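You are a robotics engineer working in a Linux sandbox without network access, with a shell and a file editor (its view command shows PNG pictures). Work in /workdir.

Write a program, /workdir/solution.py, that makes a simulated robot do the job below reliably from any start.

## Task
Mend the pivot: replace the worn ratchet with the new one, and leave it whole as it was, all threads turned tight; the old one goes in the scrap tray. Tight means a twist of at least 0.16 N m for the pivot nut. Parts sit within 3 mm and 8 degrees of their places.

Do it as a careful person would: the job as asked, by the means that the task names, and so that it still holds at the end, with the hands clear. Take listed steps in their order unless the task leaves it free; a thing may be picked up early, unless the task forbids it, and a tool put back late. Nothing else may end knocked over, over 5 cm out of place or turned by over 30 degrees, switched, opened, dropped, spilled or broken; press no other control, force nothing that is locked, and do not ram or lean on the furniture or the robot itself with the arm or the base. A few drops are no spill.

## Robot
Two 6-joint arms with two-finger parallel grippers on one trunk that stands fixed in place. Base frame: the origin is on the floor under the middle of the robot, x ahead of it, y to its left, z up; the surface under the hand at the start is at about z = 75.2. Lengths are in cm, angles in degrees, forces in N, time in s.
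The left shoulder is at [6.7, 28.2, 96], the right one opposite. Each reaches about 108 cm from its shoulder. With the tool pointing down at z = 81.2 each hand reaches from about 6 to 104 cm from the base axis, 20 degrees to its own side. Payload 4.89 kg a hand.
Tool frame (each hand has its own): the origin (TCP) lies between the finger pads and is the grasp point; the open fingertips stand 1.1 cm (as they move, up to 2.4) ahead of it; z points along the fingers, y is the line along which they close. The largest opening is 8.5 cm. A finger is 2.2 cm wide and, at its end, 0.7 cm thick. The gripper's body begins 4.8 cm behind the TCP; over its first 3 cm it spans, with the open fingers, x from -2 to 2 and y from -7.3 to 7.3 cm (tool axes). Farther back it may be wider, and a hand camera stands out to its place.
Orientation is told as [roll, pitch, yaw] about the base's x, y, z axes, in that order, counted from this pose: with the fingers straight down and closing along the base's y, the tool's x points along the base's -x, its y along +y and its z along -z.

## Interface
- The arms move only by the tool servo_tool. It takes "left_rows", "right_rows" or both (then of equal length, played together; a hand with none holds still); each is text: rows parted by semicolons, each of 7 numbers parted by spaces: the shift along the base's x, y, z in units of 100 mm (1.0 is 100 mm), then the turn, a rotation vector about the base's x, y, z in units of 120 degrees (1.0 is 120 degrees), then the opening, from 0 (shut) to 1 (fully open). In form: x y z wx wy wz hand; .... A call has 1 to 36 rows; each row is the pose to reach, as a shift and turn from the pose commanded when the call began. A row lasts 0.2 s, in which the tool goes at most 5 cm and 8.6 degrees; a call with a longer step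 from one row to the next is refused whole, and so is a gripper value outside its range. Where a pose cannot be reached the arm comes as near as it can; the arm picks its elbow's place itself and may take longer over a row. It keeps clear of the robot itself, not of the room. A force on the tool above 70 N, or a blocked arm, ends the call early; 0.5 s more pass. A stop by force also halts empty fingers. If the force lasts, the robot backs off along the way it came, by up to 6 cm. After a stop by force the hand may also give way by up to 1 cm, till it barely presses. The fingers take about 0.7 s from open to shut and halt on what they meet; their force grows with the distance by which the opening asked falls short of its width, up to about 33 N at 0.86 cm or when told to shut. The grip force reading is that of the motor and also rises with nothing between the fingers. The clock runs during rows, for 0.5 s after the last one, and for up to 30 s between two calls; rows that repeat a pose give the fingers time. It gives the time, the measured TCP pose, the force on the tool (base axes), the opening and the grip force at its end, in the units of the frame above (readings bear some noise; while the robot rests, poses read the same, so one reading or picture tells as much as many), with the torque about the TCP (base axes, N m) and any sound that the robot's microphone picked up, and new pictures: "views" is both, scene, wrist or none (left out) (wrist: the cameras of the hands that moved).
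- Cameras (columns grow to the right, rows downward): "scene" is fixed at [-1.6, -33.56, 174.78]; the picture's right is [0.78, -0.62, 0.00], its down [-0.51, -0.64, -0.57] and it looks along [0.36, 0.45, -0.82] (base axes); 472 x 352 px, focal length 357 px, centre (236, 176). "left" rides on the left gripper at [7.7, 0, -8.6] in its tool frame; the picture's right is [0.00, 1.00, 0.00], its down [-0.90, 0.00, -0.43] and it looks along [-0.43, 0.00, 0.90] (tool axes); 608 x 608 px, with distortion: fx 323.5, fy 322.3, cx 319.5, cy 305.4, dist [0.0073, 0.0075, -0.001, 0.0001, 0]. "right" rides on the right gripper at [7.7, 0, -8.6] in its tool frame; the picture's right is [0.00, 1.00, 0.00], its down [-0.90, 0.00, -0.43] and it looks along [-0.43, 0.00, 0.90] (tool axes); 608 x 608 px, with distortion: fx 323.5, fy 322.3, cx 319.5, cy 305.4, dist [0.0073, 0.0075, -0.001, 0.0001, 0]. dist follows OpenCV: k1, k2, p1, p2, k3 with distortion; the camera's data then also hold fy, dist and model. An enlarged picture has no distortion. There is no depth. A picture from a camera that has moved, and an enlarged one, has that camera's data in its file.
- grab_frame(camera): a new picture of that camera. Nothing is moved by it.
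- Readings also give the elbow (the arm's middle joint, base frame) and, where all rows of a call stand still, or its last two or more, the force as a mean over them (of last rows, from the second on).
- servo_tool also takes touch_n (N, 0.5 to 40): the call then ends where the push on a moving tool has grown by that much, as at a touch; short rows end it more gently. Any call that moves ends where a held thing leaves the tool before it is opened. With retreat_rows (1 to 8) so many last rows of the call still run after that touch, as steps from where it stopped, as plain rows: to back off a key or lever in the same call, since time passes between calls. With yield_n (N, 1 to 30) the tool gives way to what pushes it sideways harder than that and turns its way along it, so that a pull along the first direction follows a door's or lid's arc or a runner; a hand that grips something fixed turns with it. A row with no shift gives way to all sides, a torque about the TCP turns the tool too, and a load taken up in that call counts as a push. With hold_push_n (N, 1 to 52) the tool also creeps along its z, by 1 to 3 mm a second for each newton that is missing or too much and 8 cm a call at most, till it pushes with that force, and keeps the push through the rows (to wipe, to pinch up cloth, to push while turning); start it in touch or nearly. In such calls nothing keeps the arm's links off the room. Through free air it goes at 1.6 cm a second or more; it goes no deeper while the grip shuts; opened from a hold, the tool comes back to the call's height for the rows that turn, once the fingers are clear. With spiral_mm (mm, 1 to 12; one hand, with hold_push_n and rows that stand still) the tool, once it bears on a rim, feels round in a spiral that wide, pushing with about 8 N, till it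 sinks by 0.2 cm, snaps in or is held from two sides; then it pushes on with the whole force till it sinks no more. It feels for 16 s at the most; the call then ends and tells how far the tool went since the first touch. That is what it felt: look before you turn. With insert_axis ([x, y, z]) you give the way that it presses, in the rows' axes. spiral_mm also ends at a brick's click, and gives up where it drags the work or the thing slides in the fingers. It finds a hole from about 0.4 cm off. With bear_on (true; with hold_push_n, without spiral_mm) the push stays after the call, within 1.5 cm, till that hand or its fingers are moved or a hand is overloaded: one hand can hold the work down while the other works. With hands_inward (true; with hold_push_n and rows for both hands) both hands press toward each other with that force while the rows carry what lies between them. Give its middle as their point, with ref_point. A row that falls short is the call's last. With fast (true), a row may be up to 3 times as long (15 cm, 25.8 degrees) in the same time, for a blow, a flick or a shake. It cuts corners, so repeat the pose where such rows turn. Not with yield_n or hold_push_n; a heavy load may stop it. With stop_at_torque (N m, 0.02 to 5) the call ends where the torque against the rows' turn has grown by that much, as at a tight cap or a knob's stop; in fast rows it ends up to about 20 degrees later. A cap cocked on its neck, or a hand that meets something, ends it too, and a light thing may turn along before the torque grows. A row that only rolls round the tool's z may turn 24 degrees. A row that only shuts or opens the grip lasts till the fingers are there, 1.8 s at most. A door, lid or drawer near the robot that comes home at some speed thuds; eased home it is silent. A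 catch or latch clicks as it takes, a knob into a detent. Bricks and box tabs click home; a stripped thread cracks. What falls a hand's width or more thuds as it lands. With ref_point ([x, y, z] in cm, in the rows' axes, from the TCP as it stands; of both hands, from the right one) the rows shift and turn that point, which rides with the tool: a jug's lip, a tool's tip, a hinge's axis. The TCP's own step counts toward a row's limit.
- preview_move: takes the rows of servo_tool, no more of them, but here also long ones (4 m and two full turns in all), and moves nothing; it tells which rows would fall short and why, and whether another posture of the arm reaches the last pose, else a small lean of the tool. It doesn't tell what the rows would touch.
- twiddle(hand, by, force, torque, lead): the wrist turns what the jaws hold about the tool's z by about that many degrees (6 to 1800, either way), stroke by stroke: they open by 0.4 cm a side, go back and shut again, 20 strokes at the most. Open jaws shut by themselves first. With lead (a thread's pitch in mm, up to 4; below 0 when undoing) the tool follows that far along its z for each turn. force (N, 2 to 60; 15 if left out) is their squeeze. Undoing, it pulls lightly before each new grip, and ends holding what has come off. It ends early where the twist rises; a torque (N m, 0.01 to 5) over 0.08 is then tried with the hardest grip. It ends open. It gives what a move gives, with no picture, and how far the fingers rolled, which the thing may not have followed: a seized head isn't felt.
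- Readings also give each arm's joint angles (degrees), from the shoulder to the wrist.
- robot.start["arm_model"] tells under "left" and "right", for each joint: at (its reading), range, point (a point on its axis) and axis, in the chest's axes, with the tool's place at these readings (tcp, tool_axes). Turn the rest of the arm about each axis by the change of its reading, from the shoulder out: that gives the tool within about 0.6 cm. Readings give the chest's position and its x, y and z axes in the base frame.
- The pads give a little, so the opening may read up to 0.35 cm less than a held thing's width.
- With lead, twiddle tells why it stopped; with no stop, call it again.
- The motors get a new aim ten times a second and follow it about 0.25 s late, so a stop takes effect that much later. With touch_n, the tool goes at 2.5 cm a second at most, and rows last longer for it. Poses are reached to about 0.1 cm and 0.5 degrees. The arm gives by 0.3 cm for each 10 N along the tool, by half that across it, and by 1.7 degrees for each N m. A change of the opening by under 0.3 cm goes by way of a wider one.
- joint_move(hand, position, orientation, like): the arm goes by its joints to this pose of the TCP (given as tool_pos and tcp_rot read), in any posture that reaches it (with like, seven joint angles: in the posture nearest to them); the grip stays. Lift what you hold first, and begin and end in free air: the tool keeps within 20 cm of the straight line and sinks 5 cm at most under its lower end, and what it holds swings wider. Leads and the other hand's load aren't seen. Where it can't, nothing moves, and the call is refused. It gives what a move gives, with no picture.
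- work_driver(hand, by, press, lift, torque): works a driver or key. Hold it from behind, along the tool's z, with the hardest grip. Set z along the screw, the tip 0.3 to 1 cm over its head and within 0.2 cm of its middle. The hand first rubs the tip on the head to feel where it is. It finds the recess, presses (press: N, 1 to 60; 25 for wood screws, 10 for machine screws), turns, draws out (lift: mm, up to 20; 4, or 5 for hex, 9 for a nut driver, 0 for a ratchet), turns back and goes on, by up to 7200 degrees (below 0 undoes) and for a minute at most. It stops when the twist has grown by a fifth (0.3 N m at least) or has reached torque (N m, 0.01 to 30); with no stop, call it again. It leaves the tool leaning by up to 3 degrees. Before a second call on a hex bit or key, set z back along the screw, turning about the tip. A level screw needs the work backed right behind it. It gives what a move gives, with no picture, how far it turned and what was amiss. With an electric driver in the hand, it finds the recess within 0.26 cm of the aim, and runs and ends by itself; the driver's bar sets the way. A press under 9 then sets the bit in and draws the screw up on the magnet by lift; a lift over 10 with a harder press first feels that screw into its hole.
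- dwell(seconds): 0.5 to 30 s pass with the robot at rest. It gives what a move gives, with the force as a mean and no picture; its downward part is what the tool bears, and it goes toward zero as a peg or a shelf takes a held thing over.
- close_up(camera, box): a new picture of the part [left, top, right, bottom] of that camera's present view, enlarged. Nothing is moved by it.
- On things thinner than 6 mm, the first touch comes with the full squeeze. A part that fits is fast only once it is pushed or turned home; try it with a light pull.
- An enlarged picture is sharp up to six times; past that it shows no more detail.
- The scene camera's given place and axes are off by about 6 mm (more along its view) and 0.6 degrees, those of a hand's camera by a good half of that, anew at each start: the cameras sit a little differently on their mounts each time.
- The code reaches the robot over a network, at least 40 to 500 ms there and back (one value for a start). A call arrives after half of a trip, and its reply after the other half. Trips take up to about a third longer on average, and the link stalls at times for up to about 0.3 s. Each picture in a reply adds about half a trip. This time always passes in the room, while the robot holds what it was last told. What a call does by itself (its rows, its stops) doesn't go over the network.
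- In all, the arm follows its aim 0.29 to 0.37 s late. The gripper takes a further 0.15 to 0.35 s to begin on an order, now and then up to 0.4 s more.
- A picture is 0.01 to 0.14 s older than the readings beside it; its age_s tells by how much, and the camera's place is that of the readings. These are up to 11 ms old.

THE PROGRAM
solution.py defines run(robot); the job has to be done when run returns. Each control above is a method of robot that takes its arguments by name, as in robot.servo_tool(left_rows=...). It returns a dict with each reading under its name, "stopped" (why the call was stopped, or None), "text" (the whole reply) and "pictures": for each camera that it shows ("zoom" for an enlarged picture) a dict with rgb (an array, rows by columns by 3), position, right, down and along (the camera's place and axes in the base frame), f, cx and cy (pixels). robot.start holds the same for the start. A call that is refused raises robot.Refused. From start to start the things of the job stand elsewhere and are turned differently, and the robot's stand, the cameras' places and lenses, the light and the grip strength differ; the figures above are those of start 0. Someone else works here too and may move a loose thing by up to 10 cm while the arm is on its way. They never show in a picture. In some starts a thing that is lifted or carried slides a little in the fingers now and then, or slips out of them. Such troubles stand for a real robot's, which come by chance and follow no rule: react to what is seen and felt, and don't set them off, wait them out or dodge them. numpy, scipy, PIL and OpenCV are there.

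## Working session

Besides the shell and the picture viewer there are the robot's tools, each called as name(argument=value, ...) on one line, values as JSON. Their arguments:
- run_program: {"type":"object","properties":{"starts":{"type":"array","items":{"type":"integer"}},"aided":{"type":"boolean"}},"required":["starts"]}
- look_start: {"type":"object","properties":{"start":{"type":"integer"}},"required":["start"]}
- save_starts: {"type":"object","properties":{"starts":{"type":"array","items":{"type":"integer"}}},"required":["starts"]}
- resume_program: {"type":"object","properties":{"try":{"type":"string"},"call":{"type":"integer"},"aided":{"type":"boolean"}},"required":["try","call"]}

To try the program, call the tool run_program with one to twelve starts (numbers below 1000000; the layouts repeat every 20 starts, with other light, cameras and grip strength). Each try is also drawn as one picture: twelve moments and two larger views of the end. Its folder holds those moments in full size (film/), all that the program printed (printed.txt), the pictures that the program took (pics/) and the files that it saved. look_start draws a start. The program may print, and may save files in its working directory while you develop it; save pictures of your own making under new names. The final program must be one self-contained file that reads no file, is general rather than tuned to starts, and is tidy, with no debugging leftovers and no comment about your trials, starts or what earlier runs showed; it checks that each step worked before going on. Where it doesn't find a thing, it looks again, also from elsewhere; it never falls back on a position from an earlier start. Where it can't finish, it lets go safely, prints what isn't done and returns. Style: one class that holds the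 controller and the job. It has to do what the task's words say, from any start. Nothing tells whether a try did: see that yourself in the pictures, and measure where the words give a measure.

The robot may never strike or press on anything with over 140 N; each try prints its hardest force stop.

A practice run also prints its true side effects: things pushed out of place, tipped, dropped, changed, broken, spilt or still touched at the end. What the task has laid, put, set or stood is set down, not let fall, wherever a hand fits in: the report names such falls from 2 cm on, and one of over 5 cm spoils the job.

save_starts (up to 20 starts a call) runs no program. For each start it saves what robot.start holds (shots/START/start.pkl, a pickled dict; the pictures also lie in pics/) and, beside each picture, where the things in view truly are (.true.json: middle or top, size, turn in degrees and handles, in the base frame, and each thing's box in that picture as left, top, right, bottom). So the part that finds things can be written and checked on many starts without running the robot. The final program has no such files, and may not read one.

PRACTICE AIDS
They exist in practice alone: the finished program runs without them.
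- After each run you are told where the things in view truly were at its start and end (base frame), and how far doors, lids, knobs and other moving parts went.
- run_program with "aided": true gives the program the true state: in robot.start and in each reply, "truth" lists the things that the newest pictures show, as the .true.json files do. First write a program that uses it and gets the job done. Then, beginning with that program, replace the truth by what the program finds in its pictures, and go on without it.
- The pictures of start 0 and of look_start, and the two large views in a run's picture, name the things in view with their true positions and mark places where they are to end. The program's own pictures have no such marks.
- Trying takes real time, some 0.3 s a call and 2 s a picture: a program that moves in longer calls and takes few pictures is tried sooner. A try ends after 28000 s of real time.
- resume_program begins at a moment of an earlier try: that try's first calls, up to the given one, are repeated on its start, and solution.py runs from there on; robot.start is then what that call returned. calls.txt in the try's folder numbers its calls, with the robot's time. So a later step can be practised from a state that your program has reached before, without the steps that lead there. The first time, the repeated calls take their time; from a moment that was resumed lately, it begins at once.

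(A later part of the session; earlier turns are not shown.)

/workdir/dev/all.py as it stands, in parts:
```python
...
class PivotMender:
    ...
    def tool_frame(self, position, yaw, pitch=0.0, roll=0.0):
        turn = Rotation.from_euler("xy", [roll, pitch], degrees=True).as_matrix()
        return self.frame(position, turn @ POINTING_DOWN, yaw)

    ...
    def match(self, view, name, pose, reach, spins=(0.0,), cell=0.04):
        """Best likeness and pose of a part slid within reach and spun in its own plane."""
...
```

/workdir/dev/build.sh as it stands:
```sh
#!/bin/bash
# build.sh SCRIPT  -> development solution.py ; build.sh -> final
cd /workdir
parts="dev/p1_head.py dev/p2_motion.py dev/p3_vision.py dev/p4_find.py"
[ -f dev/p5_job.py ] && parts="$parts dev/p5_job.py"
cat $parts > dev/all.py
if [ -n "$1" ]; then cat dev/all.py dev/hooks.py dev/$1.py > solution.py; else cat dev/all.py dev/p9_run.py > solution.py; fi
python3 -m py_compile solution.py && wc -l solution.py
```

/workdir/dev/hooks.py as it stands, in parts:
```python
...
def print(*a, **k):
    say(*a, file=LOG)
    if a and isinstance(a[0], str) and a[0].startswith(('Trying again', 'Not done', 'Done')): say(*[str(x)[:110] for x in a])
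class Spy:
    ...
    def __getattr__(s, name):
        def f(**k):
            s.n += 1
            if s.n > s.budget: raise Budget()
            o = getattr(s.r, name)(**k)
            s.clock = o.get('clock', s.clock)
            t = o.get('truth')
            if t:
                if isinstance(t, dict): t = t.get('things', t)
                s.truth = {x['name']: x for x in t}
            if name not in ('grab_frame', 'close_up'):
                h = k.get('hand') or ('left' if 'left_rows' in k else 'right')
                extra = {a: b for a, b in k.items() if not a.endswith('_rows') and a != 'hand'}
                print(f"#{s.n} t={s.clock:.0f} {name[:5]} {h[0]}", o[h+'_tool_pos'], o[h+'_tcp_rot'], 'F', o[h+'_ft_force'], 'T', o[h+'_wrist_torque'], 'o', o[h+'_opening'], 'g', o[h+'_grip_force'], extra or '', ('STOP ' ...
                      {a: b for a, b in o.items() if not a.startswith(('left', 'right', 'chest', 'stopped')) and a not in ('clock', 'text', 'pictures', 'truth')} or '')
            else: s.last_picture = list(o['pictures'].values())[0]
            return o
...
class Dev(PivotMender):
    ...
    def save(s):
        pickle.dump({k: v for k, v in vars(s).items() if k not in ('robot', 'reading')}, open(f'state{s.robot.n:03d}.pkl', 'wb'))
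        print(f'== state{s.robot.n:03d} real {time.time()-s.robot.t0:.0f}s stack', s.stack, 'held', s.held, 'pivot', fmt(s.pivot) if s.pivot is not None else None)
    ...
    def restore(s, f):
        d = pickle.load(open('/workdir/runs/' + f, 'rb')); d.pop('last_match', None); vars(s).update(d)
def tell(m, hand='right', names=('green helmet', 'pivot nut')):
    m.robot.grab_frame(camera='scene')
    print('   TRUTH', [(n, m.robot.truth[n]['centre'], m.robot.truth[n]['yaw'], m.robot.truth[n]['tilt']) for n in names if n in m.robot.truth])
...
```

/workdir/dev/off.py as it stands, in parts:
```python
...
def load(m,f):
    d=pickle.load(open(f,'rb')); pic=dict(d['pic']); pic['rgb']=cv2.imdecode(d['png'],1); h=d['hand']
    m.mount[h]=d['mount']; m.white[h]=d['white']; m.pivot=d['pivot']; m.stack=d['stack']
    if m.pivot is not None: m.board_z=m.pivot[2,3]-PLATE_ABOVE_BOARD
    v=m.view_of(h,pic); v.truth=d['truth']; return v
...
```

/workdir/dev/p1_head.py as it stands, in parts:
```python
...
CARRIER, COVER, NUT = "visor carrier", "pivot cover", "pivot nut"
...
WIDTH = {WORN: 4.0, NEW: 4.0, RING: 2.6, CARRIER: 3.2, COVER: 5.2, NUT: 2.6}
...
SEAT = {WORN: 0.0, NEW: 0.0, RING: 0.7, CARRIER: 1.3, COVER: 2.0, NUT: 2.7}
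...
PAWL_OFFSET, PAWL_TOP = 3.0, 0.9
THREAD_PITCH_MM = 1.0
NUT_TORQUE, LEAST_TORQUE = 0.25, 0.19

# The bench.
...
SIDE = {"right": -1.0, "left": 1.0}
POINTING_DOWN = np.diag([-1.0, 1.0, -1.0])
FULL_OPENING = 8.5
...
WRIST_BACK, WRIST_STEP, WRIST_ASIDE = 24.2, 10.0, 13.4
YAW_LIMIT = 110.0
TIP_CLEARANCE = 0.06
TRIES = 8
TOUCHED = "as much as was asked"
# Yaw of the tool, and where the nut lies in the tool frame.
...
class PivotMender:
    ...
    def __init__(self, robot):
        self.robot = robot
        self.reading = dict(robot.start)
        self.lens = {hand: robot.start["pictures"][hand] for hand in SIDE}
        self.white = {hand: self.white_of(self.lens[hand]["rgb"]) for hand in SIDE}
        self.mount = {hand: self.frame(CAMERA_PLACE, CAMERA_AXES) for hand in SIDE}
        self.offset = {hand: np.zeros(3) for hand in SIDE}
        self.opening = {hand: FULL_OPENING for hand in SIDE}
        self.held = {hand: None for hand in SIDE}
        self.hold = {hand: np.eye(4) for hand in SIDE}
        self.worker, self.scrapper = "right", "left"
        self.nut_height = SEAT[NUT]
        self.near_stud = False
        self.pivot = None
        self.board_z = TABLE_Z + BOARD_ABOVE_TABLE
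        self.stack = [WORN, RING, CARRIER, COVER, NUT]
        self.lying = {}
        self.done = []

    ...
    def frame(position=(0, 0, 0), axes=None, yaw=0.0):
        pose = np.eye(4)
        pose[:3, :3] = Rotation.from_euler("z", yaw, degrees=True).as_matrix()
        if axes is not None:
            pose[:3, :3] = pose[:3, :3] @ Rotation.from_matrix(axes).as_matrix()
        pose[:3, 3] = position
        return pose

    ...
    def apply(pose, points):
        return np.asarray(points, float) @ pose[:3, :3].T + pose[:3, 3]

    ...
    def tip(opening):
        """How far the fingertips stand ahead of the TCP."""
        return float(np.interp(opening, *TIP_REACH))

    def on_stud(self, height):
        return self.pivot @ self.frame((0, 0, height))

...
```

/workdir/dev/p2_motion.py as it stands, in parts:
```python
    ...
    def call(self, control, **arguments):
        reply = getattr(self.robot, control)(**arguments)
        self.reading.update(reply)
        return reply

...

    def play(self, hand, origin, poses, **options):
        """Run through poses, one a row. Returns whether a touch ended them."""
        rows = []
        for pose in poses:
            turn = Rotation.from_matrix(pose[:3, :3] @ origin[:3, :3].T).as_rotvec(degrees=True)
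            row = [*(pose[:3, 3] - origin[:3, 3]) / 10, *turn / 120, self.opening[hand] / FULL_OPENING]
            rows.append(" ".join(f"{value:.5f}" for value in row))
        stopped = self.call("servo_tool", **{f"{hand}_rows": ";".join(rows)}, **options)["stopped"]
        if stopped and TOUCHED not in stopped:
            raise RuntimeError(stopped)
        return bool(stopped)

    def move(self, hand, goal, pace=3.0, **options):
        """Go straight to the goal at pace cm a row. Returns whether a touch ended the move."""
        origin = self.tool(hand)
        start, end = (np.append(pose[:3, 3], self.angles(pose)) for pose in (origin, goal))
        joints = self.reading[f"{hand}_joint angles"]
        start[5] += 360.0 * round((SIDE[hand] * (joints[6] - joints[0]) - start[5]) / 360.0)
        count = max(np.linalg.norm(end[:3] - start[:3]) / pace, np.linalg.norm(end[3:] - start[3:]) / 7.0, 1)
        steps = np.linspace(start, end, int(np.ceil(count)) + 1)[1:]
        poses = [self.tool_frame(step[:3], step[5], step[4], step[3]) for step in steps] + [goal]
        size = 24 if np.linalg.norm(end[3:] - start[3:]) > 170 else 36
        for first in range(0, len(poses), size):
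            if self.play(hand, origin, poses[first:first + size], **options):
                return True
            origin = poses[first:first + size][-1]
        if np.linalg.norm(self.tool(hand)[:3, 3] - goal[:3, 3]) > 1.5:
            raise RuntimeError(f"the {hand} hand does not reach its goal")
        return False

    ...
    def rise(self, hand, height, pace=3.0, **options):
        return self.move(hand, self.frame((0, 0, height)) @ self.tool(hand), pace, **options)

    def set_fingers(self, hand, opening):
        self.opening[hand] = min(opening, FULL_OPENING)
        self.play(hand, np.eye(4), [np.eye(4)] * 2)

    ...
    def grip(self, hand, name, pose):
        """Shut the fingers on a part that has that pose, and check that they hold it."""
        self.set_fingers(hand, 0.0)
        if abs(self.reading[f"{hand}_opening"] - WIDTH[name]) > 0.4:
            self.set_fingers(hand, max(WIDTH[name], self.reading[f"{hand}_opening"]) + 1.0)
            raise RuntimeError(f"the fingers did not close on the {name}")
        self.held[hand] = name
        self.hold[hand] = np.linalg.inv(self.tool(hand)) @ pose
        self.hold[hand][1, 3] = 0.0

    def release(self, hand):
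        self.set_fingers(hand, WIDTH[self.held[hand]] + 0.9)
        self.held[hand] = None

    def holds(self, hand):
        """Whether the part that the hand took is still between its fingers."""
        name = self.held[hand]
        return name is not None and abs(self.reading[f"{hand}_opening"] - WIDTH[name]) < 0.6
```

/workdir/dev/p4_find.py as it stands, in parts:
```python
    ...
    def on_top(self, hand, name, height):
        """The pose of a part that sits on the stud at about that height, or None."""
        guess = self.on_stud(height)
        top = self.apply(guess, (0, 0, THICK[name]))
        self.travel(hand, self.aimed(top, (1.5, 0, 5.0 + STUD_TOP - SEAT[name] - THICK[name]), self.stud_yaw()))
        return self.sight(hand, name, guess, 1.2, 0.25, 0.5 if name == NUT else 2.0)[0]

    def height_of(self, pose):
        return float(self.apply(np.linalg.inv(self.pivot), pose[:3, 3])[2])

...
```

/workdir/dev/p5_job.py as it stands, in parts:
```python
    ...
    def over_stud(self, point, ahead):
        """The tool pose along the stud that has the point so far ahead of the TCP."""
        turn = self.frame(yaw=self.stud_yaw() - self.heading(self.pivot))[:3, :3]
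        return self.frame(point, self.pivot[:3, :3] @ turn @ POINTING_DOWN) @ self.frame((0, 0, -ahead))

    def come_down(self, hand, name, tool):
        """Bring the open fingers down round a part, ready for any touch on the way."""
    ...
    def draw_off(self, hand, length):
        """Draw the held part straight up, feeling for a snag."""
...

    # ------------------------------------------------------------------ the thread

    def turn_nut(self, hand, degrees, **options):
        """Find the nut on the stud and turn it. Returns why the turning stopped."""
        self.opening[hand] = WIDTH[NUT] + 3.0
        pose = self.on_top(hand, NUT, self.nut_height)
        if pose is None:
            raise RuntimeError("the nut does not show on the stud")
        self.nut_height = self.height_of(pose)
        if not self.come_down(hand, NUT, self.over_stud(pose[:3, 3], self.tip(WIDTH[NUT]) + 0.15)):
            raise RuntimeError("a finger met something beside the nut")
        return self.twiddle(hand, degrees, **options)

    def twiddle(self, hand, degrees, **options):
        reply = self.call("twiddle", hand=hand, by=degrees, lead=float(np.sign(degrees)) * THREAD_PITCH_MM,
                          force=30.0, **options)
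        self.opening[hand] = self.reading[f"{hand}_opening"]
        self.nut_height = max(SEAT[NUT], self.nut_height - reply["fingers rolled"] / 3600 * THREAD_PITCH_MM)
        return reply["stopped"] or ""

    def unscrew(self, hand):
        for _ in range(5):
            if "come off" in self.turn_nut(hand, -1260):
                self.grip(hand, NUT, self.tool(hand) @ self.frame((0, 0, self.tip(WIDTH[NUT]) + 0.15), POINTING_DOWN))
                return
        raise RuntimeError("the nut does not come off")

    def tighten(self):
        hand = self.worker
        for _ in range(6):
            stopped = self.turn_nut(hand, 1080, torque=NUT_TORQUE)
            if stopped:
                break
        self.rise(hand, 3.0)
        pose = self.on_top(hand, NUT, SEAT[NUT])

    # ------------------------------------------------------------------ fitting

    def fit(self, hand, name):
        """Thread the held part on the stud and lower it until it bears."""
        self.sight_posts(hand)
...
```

```bash
cd /workdir; python3 - <<'E'
import pickle,re,glob,numpy as np
s=pickle.load(open('shots/0/start.pkl','rb')); print(s['arm_model']['left']['axis'], s['arm_model']['left']['range'])
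for f in sorted(glob.glob('runs/009_start*/printed.txt')):
    t={'l':[],'r':[]}; g={'l':[],'r':[]}
    for l in open(f):
        m=re.match(r'#\d+ t=\d+ servo (\w).*Tz (\S+) o (\S+) g (\S+)',l)
        if m: t[m[1]].append(float(m[2])); g[m[1]].append(float(m[4]))
    print(f,[(h,np.mean(t[h]).round(3),np.std(t[h]).round(3),max(g[h])) for h in t])
E
grep -n "twidd" runs/009_start*/printed.txt | cut -c1-300
```

```text
[[0.0, 0.0, -1.0], [-0.0515, 0.9987, 0.0], [0.0, 0.0, 0.0], [-0.0515, 0.9987, 0.0], [0.0515, -0.9987, 0.0], [0.9987, 0.0515, 0.0003], [-0.0003, 0.0005, 1.0]] [[-170.0, 170.0], [-95.0, 112.0], [0.0, 0.0], [2.0, 164.0], [-66.0, 273.0], [-170.0, 170.0], [-175.0, 175.0]]
runs/009_start0/printed.txt [('l', np.float64(0.003), np.float64(0.022), 26.7), ('r', np.float64(-0.001), np.float64(0.019), 26.7)]
runs/009_start1/printed.txt [('l', np.float64(0.001), np.float64(0.016), 31.7), ('r', np.float64(0.002), np.float64(0.021), 31.4)]
runs/009_start2/printed.txt [('l', np.float64(0.001), np.float64(0.019), 32.8), ('r', np.float64(-0.002), np.float64(0.02), 41.1)]
runs/009_start3/printed.txt [('l', np.float64(0.005), np.float64(0.024), 17.4), ('r', np.float64(0.0), np.float64(0.016), 23.6)]
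runs/009_start4/printed.txt [('l', np.float64(-0.002), np.float64(0.015), 28.1), ('r', np.float64(0.002), np.float64(0.02), 32.0)]
runs/009_start5/printed.txt [('l', np.float64(-0.004), np.float64(0.025), 34.3), ('r', np.float64(0.002), np.float64(0.02), 42.2)]
runs/009_start0/printed.txt:75:#53 t=155 twidd r [43.0, 4.61, 108.64] [1.4, -1.2, -170.1] F [-0.1, 0.6, 0.6] Tz 0.03 o 3.88 g 0.1 {'by': -1260, 'lead': -1.0, 'force': 30.0}  {'fingers rolled': -641.0, 'strokes': 6}
runs/009_start1/printed.txt:74:#52 t=176 twidd r [47.96, -0.44, 108.37] [0.8, -1.4, -179.6] F [0.5, -0.3, 0.0] Tz -0.01 o 3.87 g 0.0 {'by': -1260, 'lead': -1.0, 'force': 30.0}  {'fingers rolled': -811.0, 'strokes': 6}
runs/009_start2/printed.txt:75:#53 t=166 twidd r [48.03, -10.48, 108.56] [1.3, -1.2, 169.5] F [0.5, -0.3, -0.3] Tz -0.03 o 3.87 g 0.1 {'by': -1260, 'lead': -1.0, 'force': 30.0}  {'fingers rolled': -800.0, 'strokes': 6}
runs/009_start2/printed.txt:83:#61 t=243 twidd r [47.9, -10.45, 108.72] [1.4, -1.1, 170.4] F [-0.2, 0.3, 0.6] Tz 0.0 o 3.8 g 0.1 {'by': -1260, 'lead': -1.0, 'force': 30.0}  {'fingers rolled': -800.0, 'strokes': 5}
runs/009_start2/printed.txt:91:#69 t=302 twidd r [48.05, -10.44, 109.41] [1.2, -1.0, 170.2] F [-0.5, -0.2, 0.1] Tz 0.01 o 2.39 g 40.6 {'by': -1260, 'lead': -1.0, 'force': 30.0} STOP it has come off its thread and is still held {'fingers rolled': -620.0, 'strokes': 4}
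runs/009_start3/printed.txt:75:#53 t=186 twidd r [43.29, -0.34, 108.88] [0.5, -0.9, -178.7] F [-1.1, -0.2, 0.3] Tz -0.02 o 3.87 g 0.1 {'by': -1260, 'lead': -1.0, 'force': 30.0}  {'fingers rolled': -810.0, 'strokes': 6}
runs/009_start4/printed.txt:74:#52 t=170 twidd r [47.96, 4.5, 108.34] [0.6, -1.4, -169.0] F [-0.3, 0.5, 0.1] Tz 0.04 o 3.87 g 0.0 {'by': -1260, 'lead': -1.0, 'force': 30.0}  {'fingers rolled': -641.0, 'strokes': 6}
runs/009_start5/printed.txt:75:#53 t=163 twidd r [47.91, -0.48, 108.51] [1.7, -1.3, 179.4] F [0.7, -0.1, 0.6] Tz 0.0 o 3.88 g 0.1 {'by': -1260, 'lead': -1.0, 'force': 30.0}  {'fingers rolled': -811.0, 'strokes': 6}
runs/009_start5/printed.txt:85:#63 t=241 twidd r [48.2, -0.68, 108.71] [0.5, -1.4, 179.3] F [-0.4, -0.5, 0.0] Tz 0.01 o 3.87 g 0.2 {'by': -1260, 'lead': -1.0, 'force': 30.0}  {'fingers rolled': -810.0, 'strokes': 6}
runs/009_start5/printed.txt:95:#73 t=304 twidd r [48.11, -0.72, 109.29] [1.1, -1.2, 179.2] F [0.1, 0.7, 0.0] Tz -0.03 o 2.59 g 41.7 {'by': -1260, 'lead': -1.0, 'force': 30.0} STOP it has come off its thread and is still held {'fingers rolled': -630.0, 'strokes': 5}
```

```bash
cd /workdir; python3 - <<'E'
import re
p='dev/p2_motion.py'; s=open(p).read()
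old=s[s.index('    def play(self'):s.index('    def move(self')]
new='''    def send(self, hand, steps, **options):
        """Run rows, each a shift and a turn. Returns whether a touch or a twist ended them."""
        rows = np.column_stack([np.asarray(steps) / [10, 10, 10, 120, 120, 120],
                                np.full(len(steps), self.opening[hand] / FULL_OPENING)])
        text = ";".join(" ".join(f"{value:.5f}" for value in row) for row in rows)
        stopped = self.call("servo_tool", **{f"{hand}_rows": text}, **options)["stopped"]
        if stopped and not any(words in stopped for words in ASKED_STOPS):
            raise RuntimeError(stopped)
        return bool(stopped)

    def play(self, hand, origin, poses, **options):
        turns = Rotation.from_matrix([pose[:3, :3] @ origin[:3, :3].T for pose in poses])
        shifts = [pose[:3, 3] - origin[:3, 3] for pose in poses]
        return self.send(hand, np.hstack([shifts, turns.as_rotvec(degrees=True)]), **options)

    def slide(self, hand, shift, pace, **options):
        """Shift the tool at pace cm a row. Returns whether a touch ended the move."""
        count = int(np.clip(np.ceil(np.linalg.norm(shift) / pace), 1, 36))
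        return self.send(hand, np.linspace(np.zeros(6), np.append(shift, np.zeros(3)), count + 1)[1:], **options)

'''
s=s.replace(old,new)
s=s.replace('''        return self.move(hand, self.frame((0, 0, height)) @ self.tool(hand), pace, **options)
''','''        return self.slide(hand, (0, 0, height), pace, **options)
''')
s=s.replace("self.play(hand, np.eye(4), [np.eye(4)] * 2)","self.send(hand, np.zeros((2, 6)))")
s=s.replace('''        if abs(self.reading[f"{hand}_opening"] - WIDTH[name]) > 0.4:
''','''        if not self.spans(hand, name):
''')
s=s[:s.index('    def holds(self')]+'''    def spans(self, hand, name):
        """Whether the fingers stand as far apart as the part is wide."""
        return 0.9 * WIDTH[name] - 0.25 < self.reading[f"{hand}_opening"] < WIDTH[name] + 0.35

    def holds(self, hand):
        """Whether the part that the hand took is still between its fingers."""
        return self.held[hand] is not None and self.spans(hand, self.held[hand])
'''
open(p,'w').write(s)
p='dev/p1_head.py'; s=open(p).read()
s=s.replace('TOUCHED = "as much as was asked"','ASKED_STOPS = ("as much as was asked", "by the amount asked")')
s=s.replace('''THREAD_PITCH_MM = 1.0
NUT_TORQUE, LEAST_TORQUE = 0.25, 0.19
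''','''THREAD_PITCH = 0.1
NUT_FACE, NUT_FLATS, NUT_CLEARANCE = 45.0, 2.4, 0.25
NUT_TORQUE = 0.22
''')
s=s.replace("YAW_LIMIT = 110.0","YAW_LIMIT, WRIST_RANGE = 110.0, 160.0")
s=s.replace("        self.near_stud = False\n","")
open(p,'w').write(s)
p='dev/hooks.py'; s=open(p).read()
s=s.replace("if TOUCHED in o['stopped']","if ASKED_STOPS[0] in o['stopped']")
s=s.replace("d.pop('last_match', None)","d.pop('last_match', None); d.pop('near_stud', None)")
open(p,'w').write(s)

p='dev/p5_job.py'; s=open(p).read()
old=s[s.index('    # ------------------------------------------------------------------ the thread'):s.index('    # ------------------------------------------------------------------ fitting')]
new='''    # ------------------------------------------------------------------ the thread

    def wound(self, hand):
        """How far the wrist is turned from the middle of its range, in the undoing sense."""
        return SIDE[hand] * self.reading[f"{hand}_joint angles"][6]

    def roll(self, hand, degrees, lift=0.0, pace=22.5, **options):
        """Set the fingers, then turn about the stud (above 0 undoes) while rising by lift."""
        axis = self.pivot[:3, 2]
        count = int(np.ceil(max(abs(degrees) / pace, 1)))
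        return self.send(hand, np.linspace(np.zeros(6), np.append(axis * lift, axis * degrees), count + 1), **options)

    def turn_nut(self, hand, degrees, **options):
        """Turn the nut and follow it along its thread. Returns whether a twist ended the turn."""
        before = self.wound(hand)
        stopped = self.roll(hand, degrees, degrees / 360 * THREAD_PITCH, **options)
        self.nut_height += (self.wound(hand) - before) / 360 * THREAD_PITCH
        return stopped

    def reach_nut(self, hand):
        """Bring the open fingers down round the nut on the stud."""
        self.opening[hand] = WIDTH[NUT] + 3.0
        pose = self.on_top(hand, NUT, self.nut_height)
        if pose is None:
            raise RuntimeError("the nut does not show on the stud")
        if abs(self.height_of(pose) - self.nut_height) > 0.25:
            self.nut_height = max(self.height_of(pose), SEAT[NUT])
        self.centre_pivot(pose)
        tool = self.over_stud(self.on_stud(self.nut_height)[:3, 3], self.tip(NUT_FLATS) + NUT_CLEARANCE)
        if not self.come_down(hand, NUT, tool):
            raise RuntimeError("a finger met something beside the nut")

    def take_flats(self, hand, way):
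        """Wind the open fingers back for a stroke (way 1 undoes, -1 tightens) and shut them
        across two flats of the nut. Returns the turn that the wrist has room for."""
        turn = -way * NUT_FACE * np.floor((way * self.wound(hand) + WRIST_RANGE) / NUT_FACE)
        goal = self.on_stud(self.nut_height + self.tip(NUT_FLATS) + NUT_CLEARANCE)[:3, 3]
        for _ in range(3):
            self.opening[hand] = WIDTH[NUT] + 1.0
            self.roll(hand, turn)
            if np.linalg.norm(goal - self.tool(hand)[:3, 3]) > 0.08:
                self.slide(hand, goal - self.tool(hand)[:3, 3], 0.3)
            self.set_fingers(hand, 0.0)
            if not self.spans(hand, NUT):
                raise RuntimeError("the fingers did not close on the nut")
            if self.reading[f"{hand}_opening"] < (NUT_FLATS + WIDTH[NUT]) / 2:
                break
            turn = way * NUT_FACE / 2
        return way * WRIST_RANGE - self.wound(hand)

    def nut_is_loose(self, hand):
        """Pull lightly on the nut: one that is off its thread follows."""
        return not self.slide(hand, 0.5 * self.pivot[:3, 2], 0.07, touch_n=3.0)

    def unscrew(self, hand):
        self.reach_nut(hand)
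        for _ in range(STROKES):
            self.turn_nut(hand, self.take_flats(hand, 1))
            if self.nut_is_loose(hand):
                self.grip(hand, NUT, self.tool(hand) @ self.frame(
                    (0, 0, self.tip(NUT_FLATS) + NUT_CLEARANCE), POINTING_DOWN))
                return
        raise RuntimeError("the nut does not come off")

    def start_thread(self, hand):
        """Turn the nut back on the tip of the stud, then forward until the thread holds it."""
        for _ in range(3):
            self.roll(hand, WRIST_RANGE - self.wound(hand), hold_push_n=3.0)
            self.roll(hand, -WRIST_RANGE - self.wound(hand), pace=12.0, hold_push_n=4.0, stop_at_torque=0.2)
            self.nut_height = self.height_of(self.tool(hand) @ self.hold[hand])
            print("   nut height", self.nut_height)
            if not self.nut_is_loose(hand):
                return
            self.slide(hand, -0.9 * self.pivot[:3, 2], 0.1, touch_n=3.0)
        raise RuntimeError("the nut does not take the thread")

    def twist(self, hand):
        """The mean tightening torque that the hand keeps on the nut."""
        torques = [self.reading[f"{hand}_wrist_torque"]]
        torques += [self.call("dwell", seconds=0.5)[f"{hand}_wrist_torque"] for _ in range(2)]
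        return float(np.mean(torques, axis=0) @ self.pivot[:3, 2])

    def tighten(self):
        """Run the nut down, then turn it tight while bearing on it to steady the helmet."""
        hand = self.worker
        self.reach_nut(hand)
        for _ in range(STROKES):
            if self.turn_nut(hand, self.take_flats(hand, -1), stop_at_torque=0.14):
                break
        for _ in range(STROKES):
            room = self.take_flats(hand, -1)
            self.slide(hand, -0.2 * self.pivot[:3, 2], 0.2)
            for _ in range(min(int(-room / 15), 6)):
                self.turn_nut(hand, -15.0, pace=4.0)
                twist = self.twist(hand)
                print("   twist", round(twist, 3), "height", round(self.nut_height, 3))
                if twist > NUT_TORQUE:
                    self.set_fingers(hand, WIDTH[NUT] + 1.0)
                    self.rise(hand, 3.0)
                    return
        raise RuntimeError("the nut does not come tight")

'''
s=s.replace(old,new)
open(p,'w').write(s)
p='dev/p1_head.py'; s=open(p).read()
s=s.replace("TRIES = 8","TRIES, STROKES = 8, 10")
open(p,'w').write(s)
p='dev/p4_find.py'; s=open(p).read()
s=s.replace('''    def height_of(self, pose):''','''    def centre_pivot(self, pose):
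        """Bring the pivot's place up to date from a part that sits on the stud."""
        aside = self.apply(np.linalg.inv(self.pivot), pose[:3, 3]) * [1, 1, 0]
        self.pivot = self.pivot @ self.frame(aside)

    def height_of(self, pose):''')
open(p,'w').write(s)
E
cat > dev/s5.py <<'E'
BUDGET = 260
def script(m):
    m.restore('009_start1/state043.pkl'); h = 'right'; m.opening[h] = 3.7
    names=('green helmet', 'pivot nut')
    m.rise(h, 3.0)
    m.unscrew(h); tell(m); m.stack.remove(NUT)
    m.draw_off(h, 1.5); m.save()
    m.fit(h, NUT); tell(m)
    m.start_thread(h); tell(m)
    m.release(h); m.stack.append(NUT); m.rise(h, 3.0); m.save()
    m.tighten(); tell(m); m.save()
E
dev/build.sh s5
```

```text
1219 solution.py
```

resume_program(try="runs/009_start1", call=51, aided=true)

```text
start 1: the program ran to its end; ended at 297 s after 86 calls; force stops 0; side effects: none; picture: runs/014_start1/film.png
truly, at the start (base frame, cm): new ratchet middle [31.0, -19.0, 76.9], turned -90.0 degrees; visor carrier middle [47.9, 0.6, 104.7], turned -90.0 degrees; pivot cover middle [47.9, -0.6, 105.4], turned -90.0 degrees; pawl middle [47.9, -3.6, 103.6], turned -90.0 degrees; pivot nut middle [47.9, -0.5, 106.3], turned -90.0 degrees; worn ratchet middle [47.9, -0.6, 103.4], turned -90.0 degrees; scrap tray top [32.1, 14.8, 76.2], turned -90.0 degrees; green helmet middle [48.2, -0.8, 91.9], turned -90.0 degrees
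truly, at the end (base frame, cm): new ratchet middle [31.0, -19.0, 76.9], turned -90.0 degrees; visor carrier middle [48.1, -1.4, 105.0], turned -46.0 degrees; pivot cover middle [49.0, -2.4, 105.5], turned -46.0 degrees; pawl middle [51.0, -4.1, 103.2], turned -45.0 degrees; pivot nut middle [49.1, -2.5, 106.9], turned 165.0 degrees; worn ratchet middle [48.9, -2.1, 103.5], turned -46.0 degrees; scrap tray top [32.1, 14.8, 76.2], turned -90.0 degrees; green helmet middle [48.5, -0.1, 92.2], turned -45.0 degrees; cradle board middle [45.0, -1.0, 77.6], turned -90.0 degrees; pivot leaflet middle [74.1, 1.6, 89.0], turned -89.0 degrees; scrap tray middle [32.1, 14.8, 77.2], turned -90.0 degrees; green cloth middle [35.8, 33.4, 76.9]
EXC RuntimeError('the nut does not show on the stud')
real 606.5703325271606 clock 295.9 calls 86
```

```bash
cd /workdir; cat > dev/lg.sh <<'E'
#!/bin/bash
# lg.sh RUN  -> compact log
sed -E -e "s/T \[[^,]*, [^,]*, ([^]]*)\]/Tz \1/" -e "s/servo //" -e "s/stopped in row ([0-9]+) \((right|left) hand\):? ?/r\1 /" -e "s/; the commanded pose is now the measured one//" -e "s/[{}',]//g" -e "s/ +/ /g" /workdir/runs/$1/log.txt | cut -c1-${2:-190}
E
chmod +x dev/lg.sh; dev/lg.sh 014_start1
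```

```text
#1 t=103 r [47.92 -0.52 111.35] [1.2 1.1 90.3] F [0.7 -0.1 0.6] Tz 0.03 o 3.74 g 0.1 
#2 t=105 r [47.83 0.99 111.67] [0.0 0.1 90.3] F [0.3 -0.4 -0.4] Tz -0.01 o 5.64 g 0.1 
 see v[3] pivot nut: match 0.92 support 0.69 [ 48.016 -0.533 105.741] hd 90.3 tilt [1.2 1.1] (truth [47.9 -0.5 106.3] -90.0 1)
#4 t=107 r [48.07 -0.48 110.47] [1.5 0.6 90.3] F [0.9 0.7 0.6] Tz 0.01 o 3.78 g 0.0 
#5 t=109 r [48.0 -0.59 109.7] [1.4 1.1 90.3] F [-0.3 0.3 0.3] Tz 0.02 o 3.69 g 0.0 
#6 t=111 r [47.95 -0.39 108.4] [1.4 1.1 90.3] F [0.8 0.5 -0.7] Tz -0.01 o 3.69 g 0.0 touch_n: 4.0 
#7 t=113 r [47.98 -0.5 108.28] [1.4 1.1 90.3] F [0.6 0.2 0.9] Tz -0.02 o 3.69 g 0.1 touch_n: 6.0 
#8 t=114 r [47.9 -0.54 108.48] [1.0 0.4 90.3] F [-0.1 -0.4 0.2] Tz -0.05 o 3.81 g 0.0 touch_n: 6.0 
#9 t=116 r [48.0 -0.55 108.48] [-1.6 -1.4 -90.1] F [1.3 -0.5 0.2] Tz -0.03 o 3.65 g 0.0 
#10 t=118 r [47.98 -0.54 108.39] [-1.6 -1.4 -89.9] F [0.6 0.3 0.3] Tz -0.01 o 3.65 g 0.1 
#11 t=120 r [47.97 -0.54 108.4] [-1.5 -1.4 -89.9] F [-0.9 -0.3 0.1] Tz -0.01 o 2.62 g 38.6 
#12 t=121 r [47.97 -0.54 108.38] [-1.6 -0.7 -67.1] F [-0.7 0.7 0.4] Tz 0.03 o 3.56 g 0.1 
#13 t=123 r [47.98 -0.54 108.39] [-1.6 -0.7 -67.2] F [0.5 -0.3 -0.5] Tz 0.01 o 2.42 g 39.0 
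#14 t=126 r [47.97 -0.43 108.44] [0.6 -2.1 -168.2] F [-0.1 1.3 0.3] Tz -0.01 o 2.42 g 38.9 
#15 t=128 r [47.94 -0.45 108.45] [0.6 -2.0 -168.3] F [1.0 0.9 -0.6] Tz 0.01 o 2.42 g 38.5 touch_n: 3.0 STOP r4 touch 
#16 t=132 r [47.82 -0.53 108.49] [-0.8 -1.9 -123.7] F [0.6 0.2 0.6] Tz 0.01 o 3.61 g 0.1 
#17 t=133 r [47.97 -0.57 108.48] [-0.8 -1.9 -123.4] F [-0.5 -0.1 0.2] Tz 0.03 o 3.61 g 0.0 
#18 t=135 r [47.97 -0.57 108.49] [-0.8 -1.9 -123.4] F [-0.8 0.0 0.0] Tz 0.0 o 2.38 g 38.6 
#19 t=139 r [47.9 -0.46 108.55] [0.4 -2.1 -168.2] F [-0.8 2.5 2.0] Tz 0.02 o 2.38 g 38.1 
#20 t=141 r [47.94 -0.44 108.55] [0.4 -2.2 -168.4] F [-1.4 0.7 0.1] Tz 0.02 o 2.38 g 38.8 touch_n: 3.0 STOP r5 touch 
#21 t=145 r [48.06 -0.5 108.58] [-0.9 -1.9 -123.8] F [-0.3 0.0 0.2] Tz 0.0 o 3.61 g 0.1 
#22 t=146 r [47.96 -0.55 108.59] [-0.9 -1.9 -123.6] F [0.6 1.3 -0.3] Tz -0.05 o 3.61 g 0.1 
#23 t=148 r [48.01 -0.59 108.6] [-0.8 -1.9 -123.6] F [2.5 -1.3 0.9] Tz 0.02 o 2.4 g 38.7 
#24 t=152 r [47.89 -0.48 108.64] [0.2 -2.1 -168.1] F [-0.9 2.4 1.0] Tz -0.03 o 2.4 g 39.0 
#25 t=154 r [47.88 -0.49 108.65] [0.2 -2.1 -168.1] F [-1.1 2.0 0.4] Tz 0.03 o 2.4 g 38.6 touch_n: 3.0 STOP r5 touch 
#26 t=158 r [47.91 -0.62 108.67] [-0.9 -1.9 -123.5] F [-0.3 0.5 0.1] Tz 0.0 o 3.62 g 0.0 
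#27 t=160 r [47.98 -0.46 108.65] [-0.8 -1.9 -123.2] F [-1.2 0.8 0.2] Tz 0.0 o 3.62 g 0.1 
#28 t=161 r [48.09 -0.54 108.63] [-0.8 -2.0 -123.2] F [2.8 -1.5 0.4] Tz -0.04 o 2.52 g 38.7 
#29 t=163 r [47.96 -0.48 108.62] [-1.2 -1.5 -100.6] F [0.0 0.7 0.5] Tz 0.01 o 3.62 g 0.1 
#30 t=165 r [48.11 -0.57 108.67] [-1.0 -1.6 -100.7] F [3.4 -1.8 0.8] Tz 0.03 o 2.56 g 38.9 
#31 t=168 r [48.06 -0.44 108.62] [-1.7 -1.1 -78.3] F [0.2 0.2 0.6] Tz -0.01 o 3.64 g 0.1 
#32 t=169 r [47.94 -0.48 108.61] [-1.7 -1.2 -78.4] F [-0.4 1.2 -0.5] Tz 0.0 o 3.64 g 0.1 
#33 t=171 r [48.01 -0.51 108.71] [-1.5 -1.2 -78.5] F [2.0 0.4 0.6] Tz -0.02 o 2.47 g 39.1 
#34 t=174 r [48.02 -0.52 108.82] [0.1 -1.7 -167.7] F [3.9 -0.8 0.0] Tz -0.01 o 2.38 g 38.3 
#35 t=176 r [48.07 -0.55 108.8] [0.3 -1.9 -167.4] F [3.2 -0.5 -1.3] Tz 0.02 o 2.38 g 39.0 touch_n: 3.0 STOP r6 touch 
#36 t=181 r [47.94 -0.53 108.87] [-0.9 -1.8 -122.9] F [0.6 -0.2 -0.3] Tz 0.03 o 3.61 g 0.2 
#37 t=182 r [47.96 -0.52 108.76] [-0.8 -1.8 -123.0] F [0.1 0.3 0.3] Tz -0.03 o 3.61 g 0.0 
#38 t=184 r [48.02 -0.57 108.79] [-0.8 -1.8 -123.0] F [2.4 -2.4 -0.1] Tz 0.01 o 2.42 g 38.6 
#39 t=188 r [48.0 -0.5 108.86] [0.1 -1.8 -168.5] F [0.3 -1.9 2.5] Tz 0.0 o 2.42 g 39.6 
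#40 t=189 r [48.0 -0.49 108.86] [0.4 -1.9 -168.8] F [-0.1 -1.0 -1.4] Tz -0.01 o 2.42 g 38.6 touch_n: 3.0 STOP r5 touch 
#41 t=194 r [48.0 -0.5 108.77] [-0.9 -1.9 -123.6] F [-0.3 0.1 -0.8] Tz -0.01 o 3.61 g 0.2 
#42 t=196 r [48.02 -0.53 108.81] [-0.9 -1.9 -123.4] F [2.1 -1.1 -0.1] Tz 0.01 o 2.4 g 39.8 
#43 t=200 r [47.99 -0.59 108.9] [0.1 -1.6 -168.3] F [2.8 -0.9 -0.4] Tz 0.0 o 2.4 g 39.0 
#44 t=202 r [48.0 -0.58 108.9] [0.1 -1.7 -168.2] F [1.5 -1.0 -0.4] Tz 0.01 o 2.4 g 39.2 touch_n: 3.0 STOP r5 touch 
#45 t=206 r [48.01 -0.57 108.95] [-1.0 -1.9 -123.7] F [0.3 0.5 -0.3] Tz 0.0 o 3.61 g 0.1 
#46 t=207 r [47.92 -0.5 108.93] [-1.0 -1.9 -123.5] F [-0.8 0.0 0.1] Tz 0.02 o 3.61 g 0.0 
#47 t=209 r [48.01 -0.56 108.96] [-0.8 -1.9 -123.5] F [2.7 -1.6 0.0] Tz 0.01 o 2.4 g 39.0 
#48 t=213 r [47.97 -0.56 109.03] [0.1 -1.6 -168.2] F [4.0 -1.3 1.2] Tz -0.04 o 2.4 g 38.6 
#49 t=215 r [47.99 -0.58 109.02] [0.4 -1.8 -168.2] F [1.2 -1.5 0.0] Tz -0.01 o 2.4 g 38.4 touch_n: 3.0 STOP r4 touch 
#50 t=219 r [47.92 -0.52 109.07] [-1.0 -1.9 -123.8] F [-0.1 -0.7 -0.7] Tz -0.04 o 3.59 g 0.1 
#51 t=220 r [47.95 -0.52 108.96] [-0.9 -1.9 -123.6] F [-0.2 0.8 0.4] Tz 0.0 o 3.59 g 0.2 
#52 t=222 r [48.0 -0.56 108.98] [-0.9 -1.8 -123.6] F [1.2 -2.1 0.9] Tz 0.02 o 2.4 g 38.7 
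#53 t=226 r [47.99 -0.53 109.02] [0.3 -1.8 -168.1] F [0.9 -0.9 3.7] Tz -0.01 o 2.4 g 38.8 
#54 t=228 r [48.01 -0.56 109.44] [0.3 -1.8 -168.5] F [-0.1 0.2 0.7] Tz -0.02 o 2.4 g 39.1 touch_n: 3.0 
#55 t=230 r [48.01 -0.56 109.44] [0.3 -1.8 -168.5] F [-0.2 -0.5 0.4] Tz -0.01 o 2.4 g 38.7 
 TRUTH [(green helmet [48.1 -0.6 91.8] -80.0 2) (pivot nut [47.9 -0.6 107.2] 169.0 0)]
#57 t=236 r [47.98 -0.49 110.27] [0.4 -1.8 25.3] F [0.5 -0.2 -0.1] Tz 0.01 o 2.4 g 38.9 touch_n: 12.0 
#58 t=241 r [48.01 -0.44 110.96] [0.5 -1.8 -140.7] F [-0.4 0.0 -0.1] Tz 0.01 o 2.4 g 38.8 touch_n: 12.0 
#59 t=242 r [48.05 -0.52 111.0] [0.5 -1.8 -143.6] F [-0.6 0.3 -0.8] Tz 0.01 o 2.4 g 38.5 touch_n: 12.0 
== state059 real 460s stack [worn ratchet damper ring visor carrier pivot cover] held right: pivot nut left: None pivot [ 47.953 -0.576 103.084] hd 90.3 tilt [1.3 0.9]
#60 t=248 r [47.96 2.57 111.88] [-0.3 -0.8 21.3] F [0.1 -1.0 0.4] Tz -0.01 o 2.4 g 38.9 
#61 t=251 r [47.94 3.87 112.12] [-0.2 -0.4 90.3] F [-0.3 -0.3 0.0] Tz -0.01 o 2.4 g 38.8 
 see v[62] stud and guide pin: match 0.67 support 0.76 [ 48.054 -0.722 103.084] hd 90.3 tilt [1.3 0.9] 
 see v[63] pivot nut: match 0.65 support 0.68 [ 48.07 3.786 109.417] hd 90.3 tilt [-1. 3.4] in tool [-0.104 -0.018 -2.738] hd 0.1 tilt [3.8 0.9] (truth [47.9 3.8 110.0] 67.0 1)
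#64 t=255 r [48.05 -0.52 110.64] [1.4 1.1 90.3] F [0.8 -1.0 0.0] Tz 0.01 o 2.4 g 38.9 
#65 t=256 r [48.12 -0.49 109.81] [1.4 1.1 90.3] F [0.1 -0.5 -0.8] Tz -0.03 o 2.4 g 39.1 
#66 t=258 r [48.17 -0.58 109.69] [1.4 1.1 90.3] F [0.0 0.0 -0.2] Tz -0.02 o 2.4 g 38.7 
#67 t=259 r [48.02 -0.52 109.74] [1.0 0.5 90.3] F [0.0 -0.2 -0.4] Tz 0.01 o 2.4 g 38.8 
#68 t=260 r [48.02 -0.52 109.72] [1.4 1.1 89.8] F [0.5 -0.3 -0.8] Tz 0.05 o 2.4 g 38.1 
#69 t=263 r [48.08 -0.39 109.31] [1.4 1.2 90.3] F [-0.2 -0.1 0.1] Tz -0.01 o 2.4 g 39.1 touch_n: 5.0 STOP r8 touch 
 height 3.519395795788739 seat 3.38 lateral [ 0.127 -0.006 3.519]
#70 t=264 r [48.15 -0.66 110.6] [1.6 0.7 90.3] F [0.1 -0.7 0.0] Tz -0.02 o 2.4 g 38.6 
#71 t=266 r [47.95 3.86 112.22] [-0.3 -0.3 90.2] F [0.5 0.3 -0.3] Tz 0.02 o 2.4 g 38.6 
 see v[72] stud and guide pin: match 0.67 support 0.96 [ 48.045 -0.791 103.085] hd 90.3 tilt [1.3 0.9] 
 see v[73] pivot nut: match 0.73 support 0.69 [ 48.088 3.81 109.45 ] hd 90.2 tilt [-1.1 4.9] in tool [-0.115 -0.018 -2.744] hd 0.0 tilt [5.2 0.9] (truth [48.0 3.9 110.0] 67.0 1)
#74 t=269 r [48.07 -0.53 110.62] [1.4 1.1 90.3] F [-0.3 0.7 -0.3] Tz 0.03 o 2.4 g 39.2 
#75 t=271 r [48.12 -0.62 109.78] [1.4 1.1 90.3] F [1.0 0.4 -0.4] Tz 0.03 o 2.4 g 38.6 
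#76 t=273 r [48.08 -0.63 109.01] [1.5 1.0 90.3] F [0.8 -1.1 0.8] Tz -0.02 o 2.4 g 38.3 touch_n: 5.0 STOP r9 touch 
 height 3.186422410677295 seat 3.38 lateral [-0.023 -0.017 3.186]
 TRUTH [(green helmet [48.1 -0.6 91.8] -79.0 2) (pivot nut [48.0 -0.7 106.8] 67.0 2)]
#78 t=276 r [48.19 -0.57 109.0] [-0.2 -1.5 -169.0] F [3.8 3.9 3.8] Tz -0.54 o 2.55 g 38.7 hold_push_n: 3.0 
#79 t=283 r [47.9 -0.66 108.9] [-1.2 -2.1 -127.9] F [-3.3 -0.5 3.7] Tz 0.04 o 2.45 g 38.7 hold_push_n: 4.0 stop_at_torque: 0.2 
 nut height 3.0710507576516335
#80 t=284 r [47.93 -0.63 108.91] [-1.2 -2.1 -127.9] F [-3.1 -2.6 0.4] Tz 0.0 o 2.45 g 39.0 touch_n: 3.0 STOP r5 touch 
 TRUTH [(green helmet [48.0 0.9 92.2] -46.0 4) (pivot nut [48.0 -0.5 107.1] 165.0 4)]
#82 t=286 r [48.07 -0.67 108.91] [-0.5 -1.9 -128.4] F [0.6 1.2 0.1] Tz 0.04 o 3.53 g 0.7 
#83 t=288 r [47.91 -0.64 112.01] [-0.4 -1.7 -128.4] F [-0.4 1.3 0.5] Tz 0.02 o 3.53 g 0.1 
== state083 real 594s stack [worn ratchet damper ring visor carrier pivot cover pivot nut] held right: None left: None pivot [ 48.045 -0.791 103.085] hd 90.3 tilt [1.3 0.9]
#84 t=293 r [48.16 0.48 111.9] [-0.3 -0.3 35.8] F [1.0 -0.5 0.4] Tz -0.01 o 5.64 g 0.0 
#85 t=296 r [48.14 0.69 111.94] [0.2 -0.1 90.2] F [0.1 0.0 -0.1] Tz 0.02 o 5.64 g 0.1 
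 see v[86] pivot nut: match 0.24 support 0.26 [ 47.553 0.196 105.963] hd 90.3 tilt [1.4 0.9] (truth [49.1 -2.5 106.9] 165.0 9)
Traceback (most recent call last):
 File "solution.py" line 1205 in run
 try: script(m)
 ~~~~~~^^^
 File "solution.py" line 1219 in script
 m.tighten(); tell(m); m.save()
 ~~~~~~~~~^^
 File "solution.py" line 1019 in tighten
 self.reach_nut(hand)
 ~~~~~~~~~~~~~~^^^^^^
 File "solution.py" line 958 in reach_nut
 raise RuntimeError("the nut does not show on the stud")
RuntimeError: the nut does not show on the stud
```

```bash
cd /workdir; cat > dev/s6.py <<'E'
BUDGET = 200
def script(m):
    h='right'
    m.move(h, m.tool_frame((48,-0.5,122), 90, 1.1, 1.3))
    def sl(tag, d, pace=0.15, **k):
        global C
        m.slide(h, np.array(d,float), pace, **k); C = C + d
        p=np.array(m.reading['right_tool_pos']); print('P', tag, np.array(d), 'err', p-C, m.reading['right_tcp_rot'], m.reading['right_joint angles'])
    global C
    C=np.array([48,-0.5,122.])
    sl('down',(0,0,-2),1)
    for i in range(5): sl('down',(0,0,-0.25))
    for i in range(4): sl('x+',(0.05,0,-0.15))
    for i in range(4): sl('x-',(-0.05,0,-0.15))
    for i in range(4): sl('y+',(0,0.05,-0.15))
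    for i in range(4): sl('y-',(0,-0.05,-0.15))
    for i in range(2): sl('touch',(0,0,-0.6),0.12,touch_n=5)
    sl('up',(0,0,2),1)
    sl('down',(0,0,-1),0.5)
    for i in range(4): sl('x+',(0.05,0,0))
    for i in range(4): sl('x-',(-0.05,0,0))
    for i in range(4): sl('y+',(0,0.05,0))
    for i in range(4): sl('y-',(0,-0.05,0))
    for i in range(3): sl('down',(0,0,-0.25))
    for i in range(3): sl('none',(0,0,0))
E
dev/build.sh s6
```

```text
1233 solution.py
```

run_program(starts=[1,3], aided=true)

```text
start 1: the program ran to its end; ended at 63 s after 49 calls; force stops 0; side effects: none; picture: runs/015_start1/film.png
truly, at the start (base frame, cm): new ratchet middle [31.0, -19.0, 76.9], turned -90.0 degrees; visor carrier middle [47.9, 0.6, 104.7], turned -90.0 degrees; pivot cover middle [47.9, -0.6, 105.4], turned -90.0 degrees; pawl middle [47.9, -3.6, 103.6], turned -90.0 degrees; pivot nut middle [47.9, -0.5, 106.3], turned -90.0 degrees; worn ratchet middle [47.9, -0.6, 103.4], turned -90.0 degrees; scrap tray top [32.1, 14.8, 76.2], turned -90.0 degrees; green helmet middle [48.2, -0.8, 91.9], turned -90.0 degrees
truly, at the end (base frame, cm): new ratchet middle [31.0, -19.0, 76.9], turned -90.0 degrees; visor carrier middle [47.9, 0.6, 104.7], turned -90.0 degrees; pivot cover middle [47.9, -0.6, 105.4], turned -90.0 degrees; pawl middle [47.9, -3.6, 103.6], turned -90.0 degrees; pivot nut middle [47.9, -0.5, 106.3], turned -90.0 degrees; worn ratchet middle [47.9, -0.6, 103.4], turned -90.0 degrees; scrap tray top [32.1, 14.8, 76.2], turned -90.0 degrees; green helmet middle [48.2, -0.8, 91.9], turned -90.0 degrees; cradle board middle [45.0, -1.0, 77.6], turned -90.0 degrees; pivot leaflet middle [74.1, 1.6, 89.0],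 turned -89.0 degrees; scrap tray middle [32.1, 14.8, 77.2], turned -90.0 degrees
real 64.31196618080139 clock 63.2 calls 49

start 3: the program ran to its end; ended at 72 s after 49 calls; force stops 0; side effects: none; picture: runs/015_start3/film.png
truly, at the start (base frame, cm): new ratchet middle [26.0, -19.0, 76.9], turned -90.0 degrees; visor carrier middle [42.9, 0.6, 104.7], turned -90.0 degrees; pivot cover middle [42.9, -0.6, 105.4], turned -90.0 degrees; pawl middle [42.9, -3.6, 103.6], turned -90.0 degrees; pivot nut middle [42.9, -0.5, 106.3], turned -90.0 degrees; worn ratchet middle [42.9, -0.6, 103.4], turned -90.0 degrees; scrap tray top [27.1, 14.8, 76.2], turned -90.0 degrees; green helmet middle [43.2, -0.8, 91.9], turned -90.0 degrees
truly, at the end (base frame, cm): new ratchet middle [26.0, -19.0, 76.9], turned -90.0 degrees; visor carrier middle [42.9, 0.6, 104.7], turned -90.0 degrees; pivot cover middle [42.9, -0.6, 105.4], turned -90.0 degrees; pawl middle [42.9, -3.6, 103.6], turned -90.0 degrees; pivot nut middle [42.9, -0.5, 106.3], turned -90.0 degrees; worn ratchet middle [42.9, -0.6, 103.4], turned -90.0 degrees; scrap tray top [27.1, 14.8, 76.2], turned -90.0 degrees; green helmet middle [43.2, -0.8, 91.9], turned -90.0 degrees; pivot leaflet middle [69.5, -1.0, 89.0], turned -90.0 degrees; cradle board middle [40.0, -1.0, 77.6], turned -90.0 degrees
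real 72.652268409729 clock 71.6 calls 49
```

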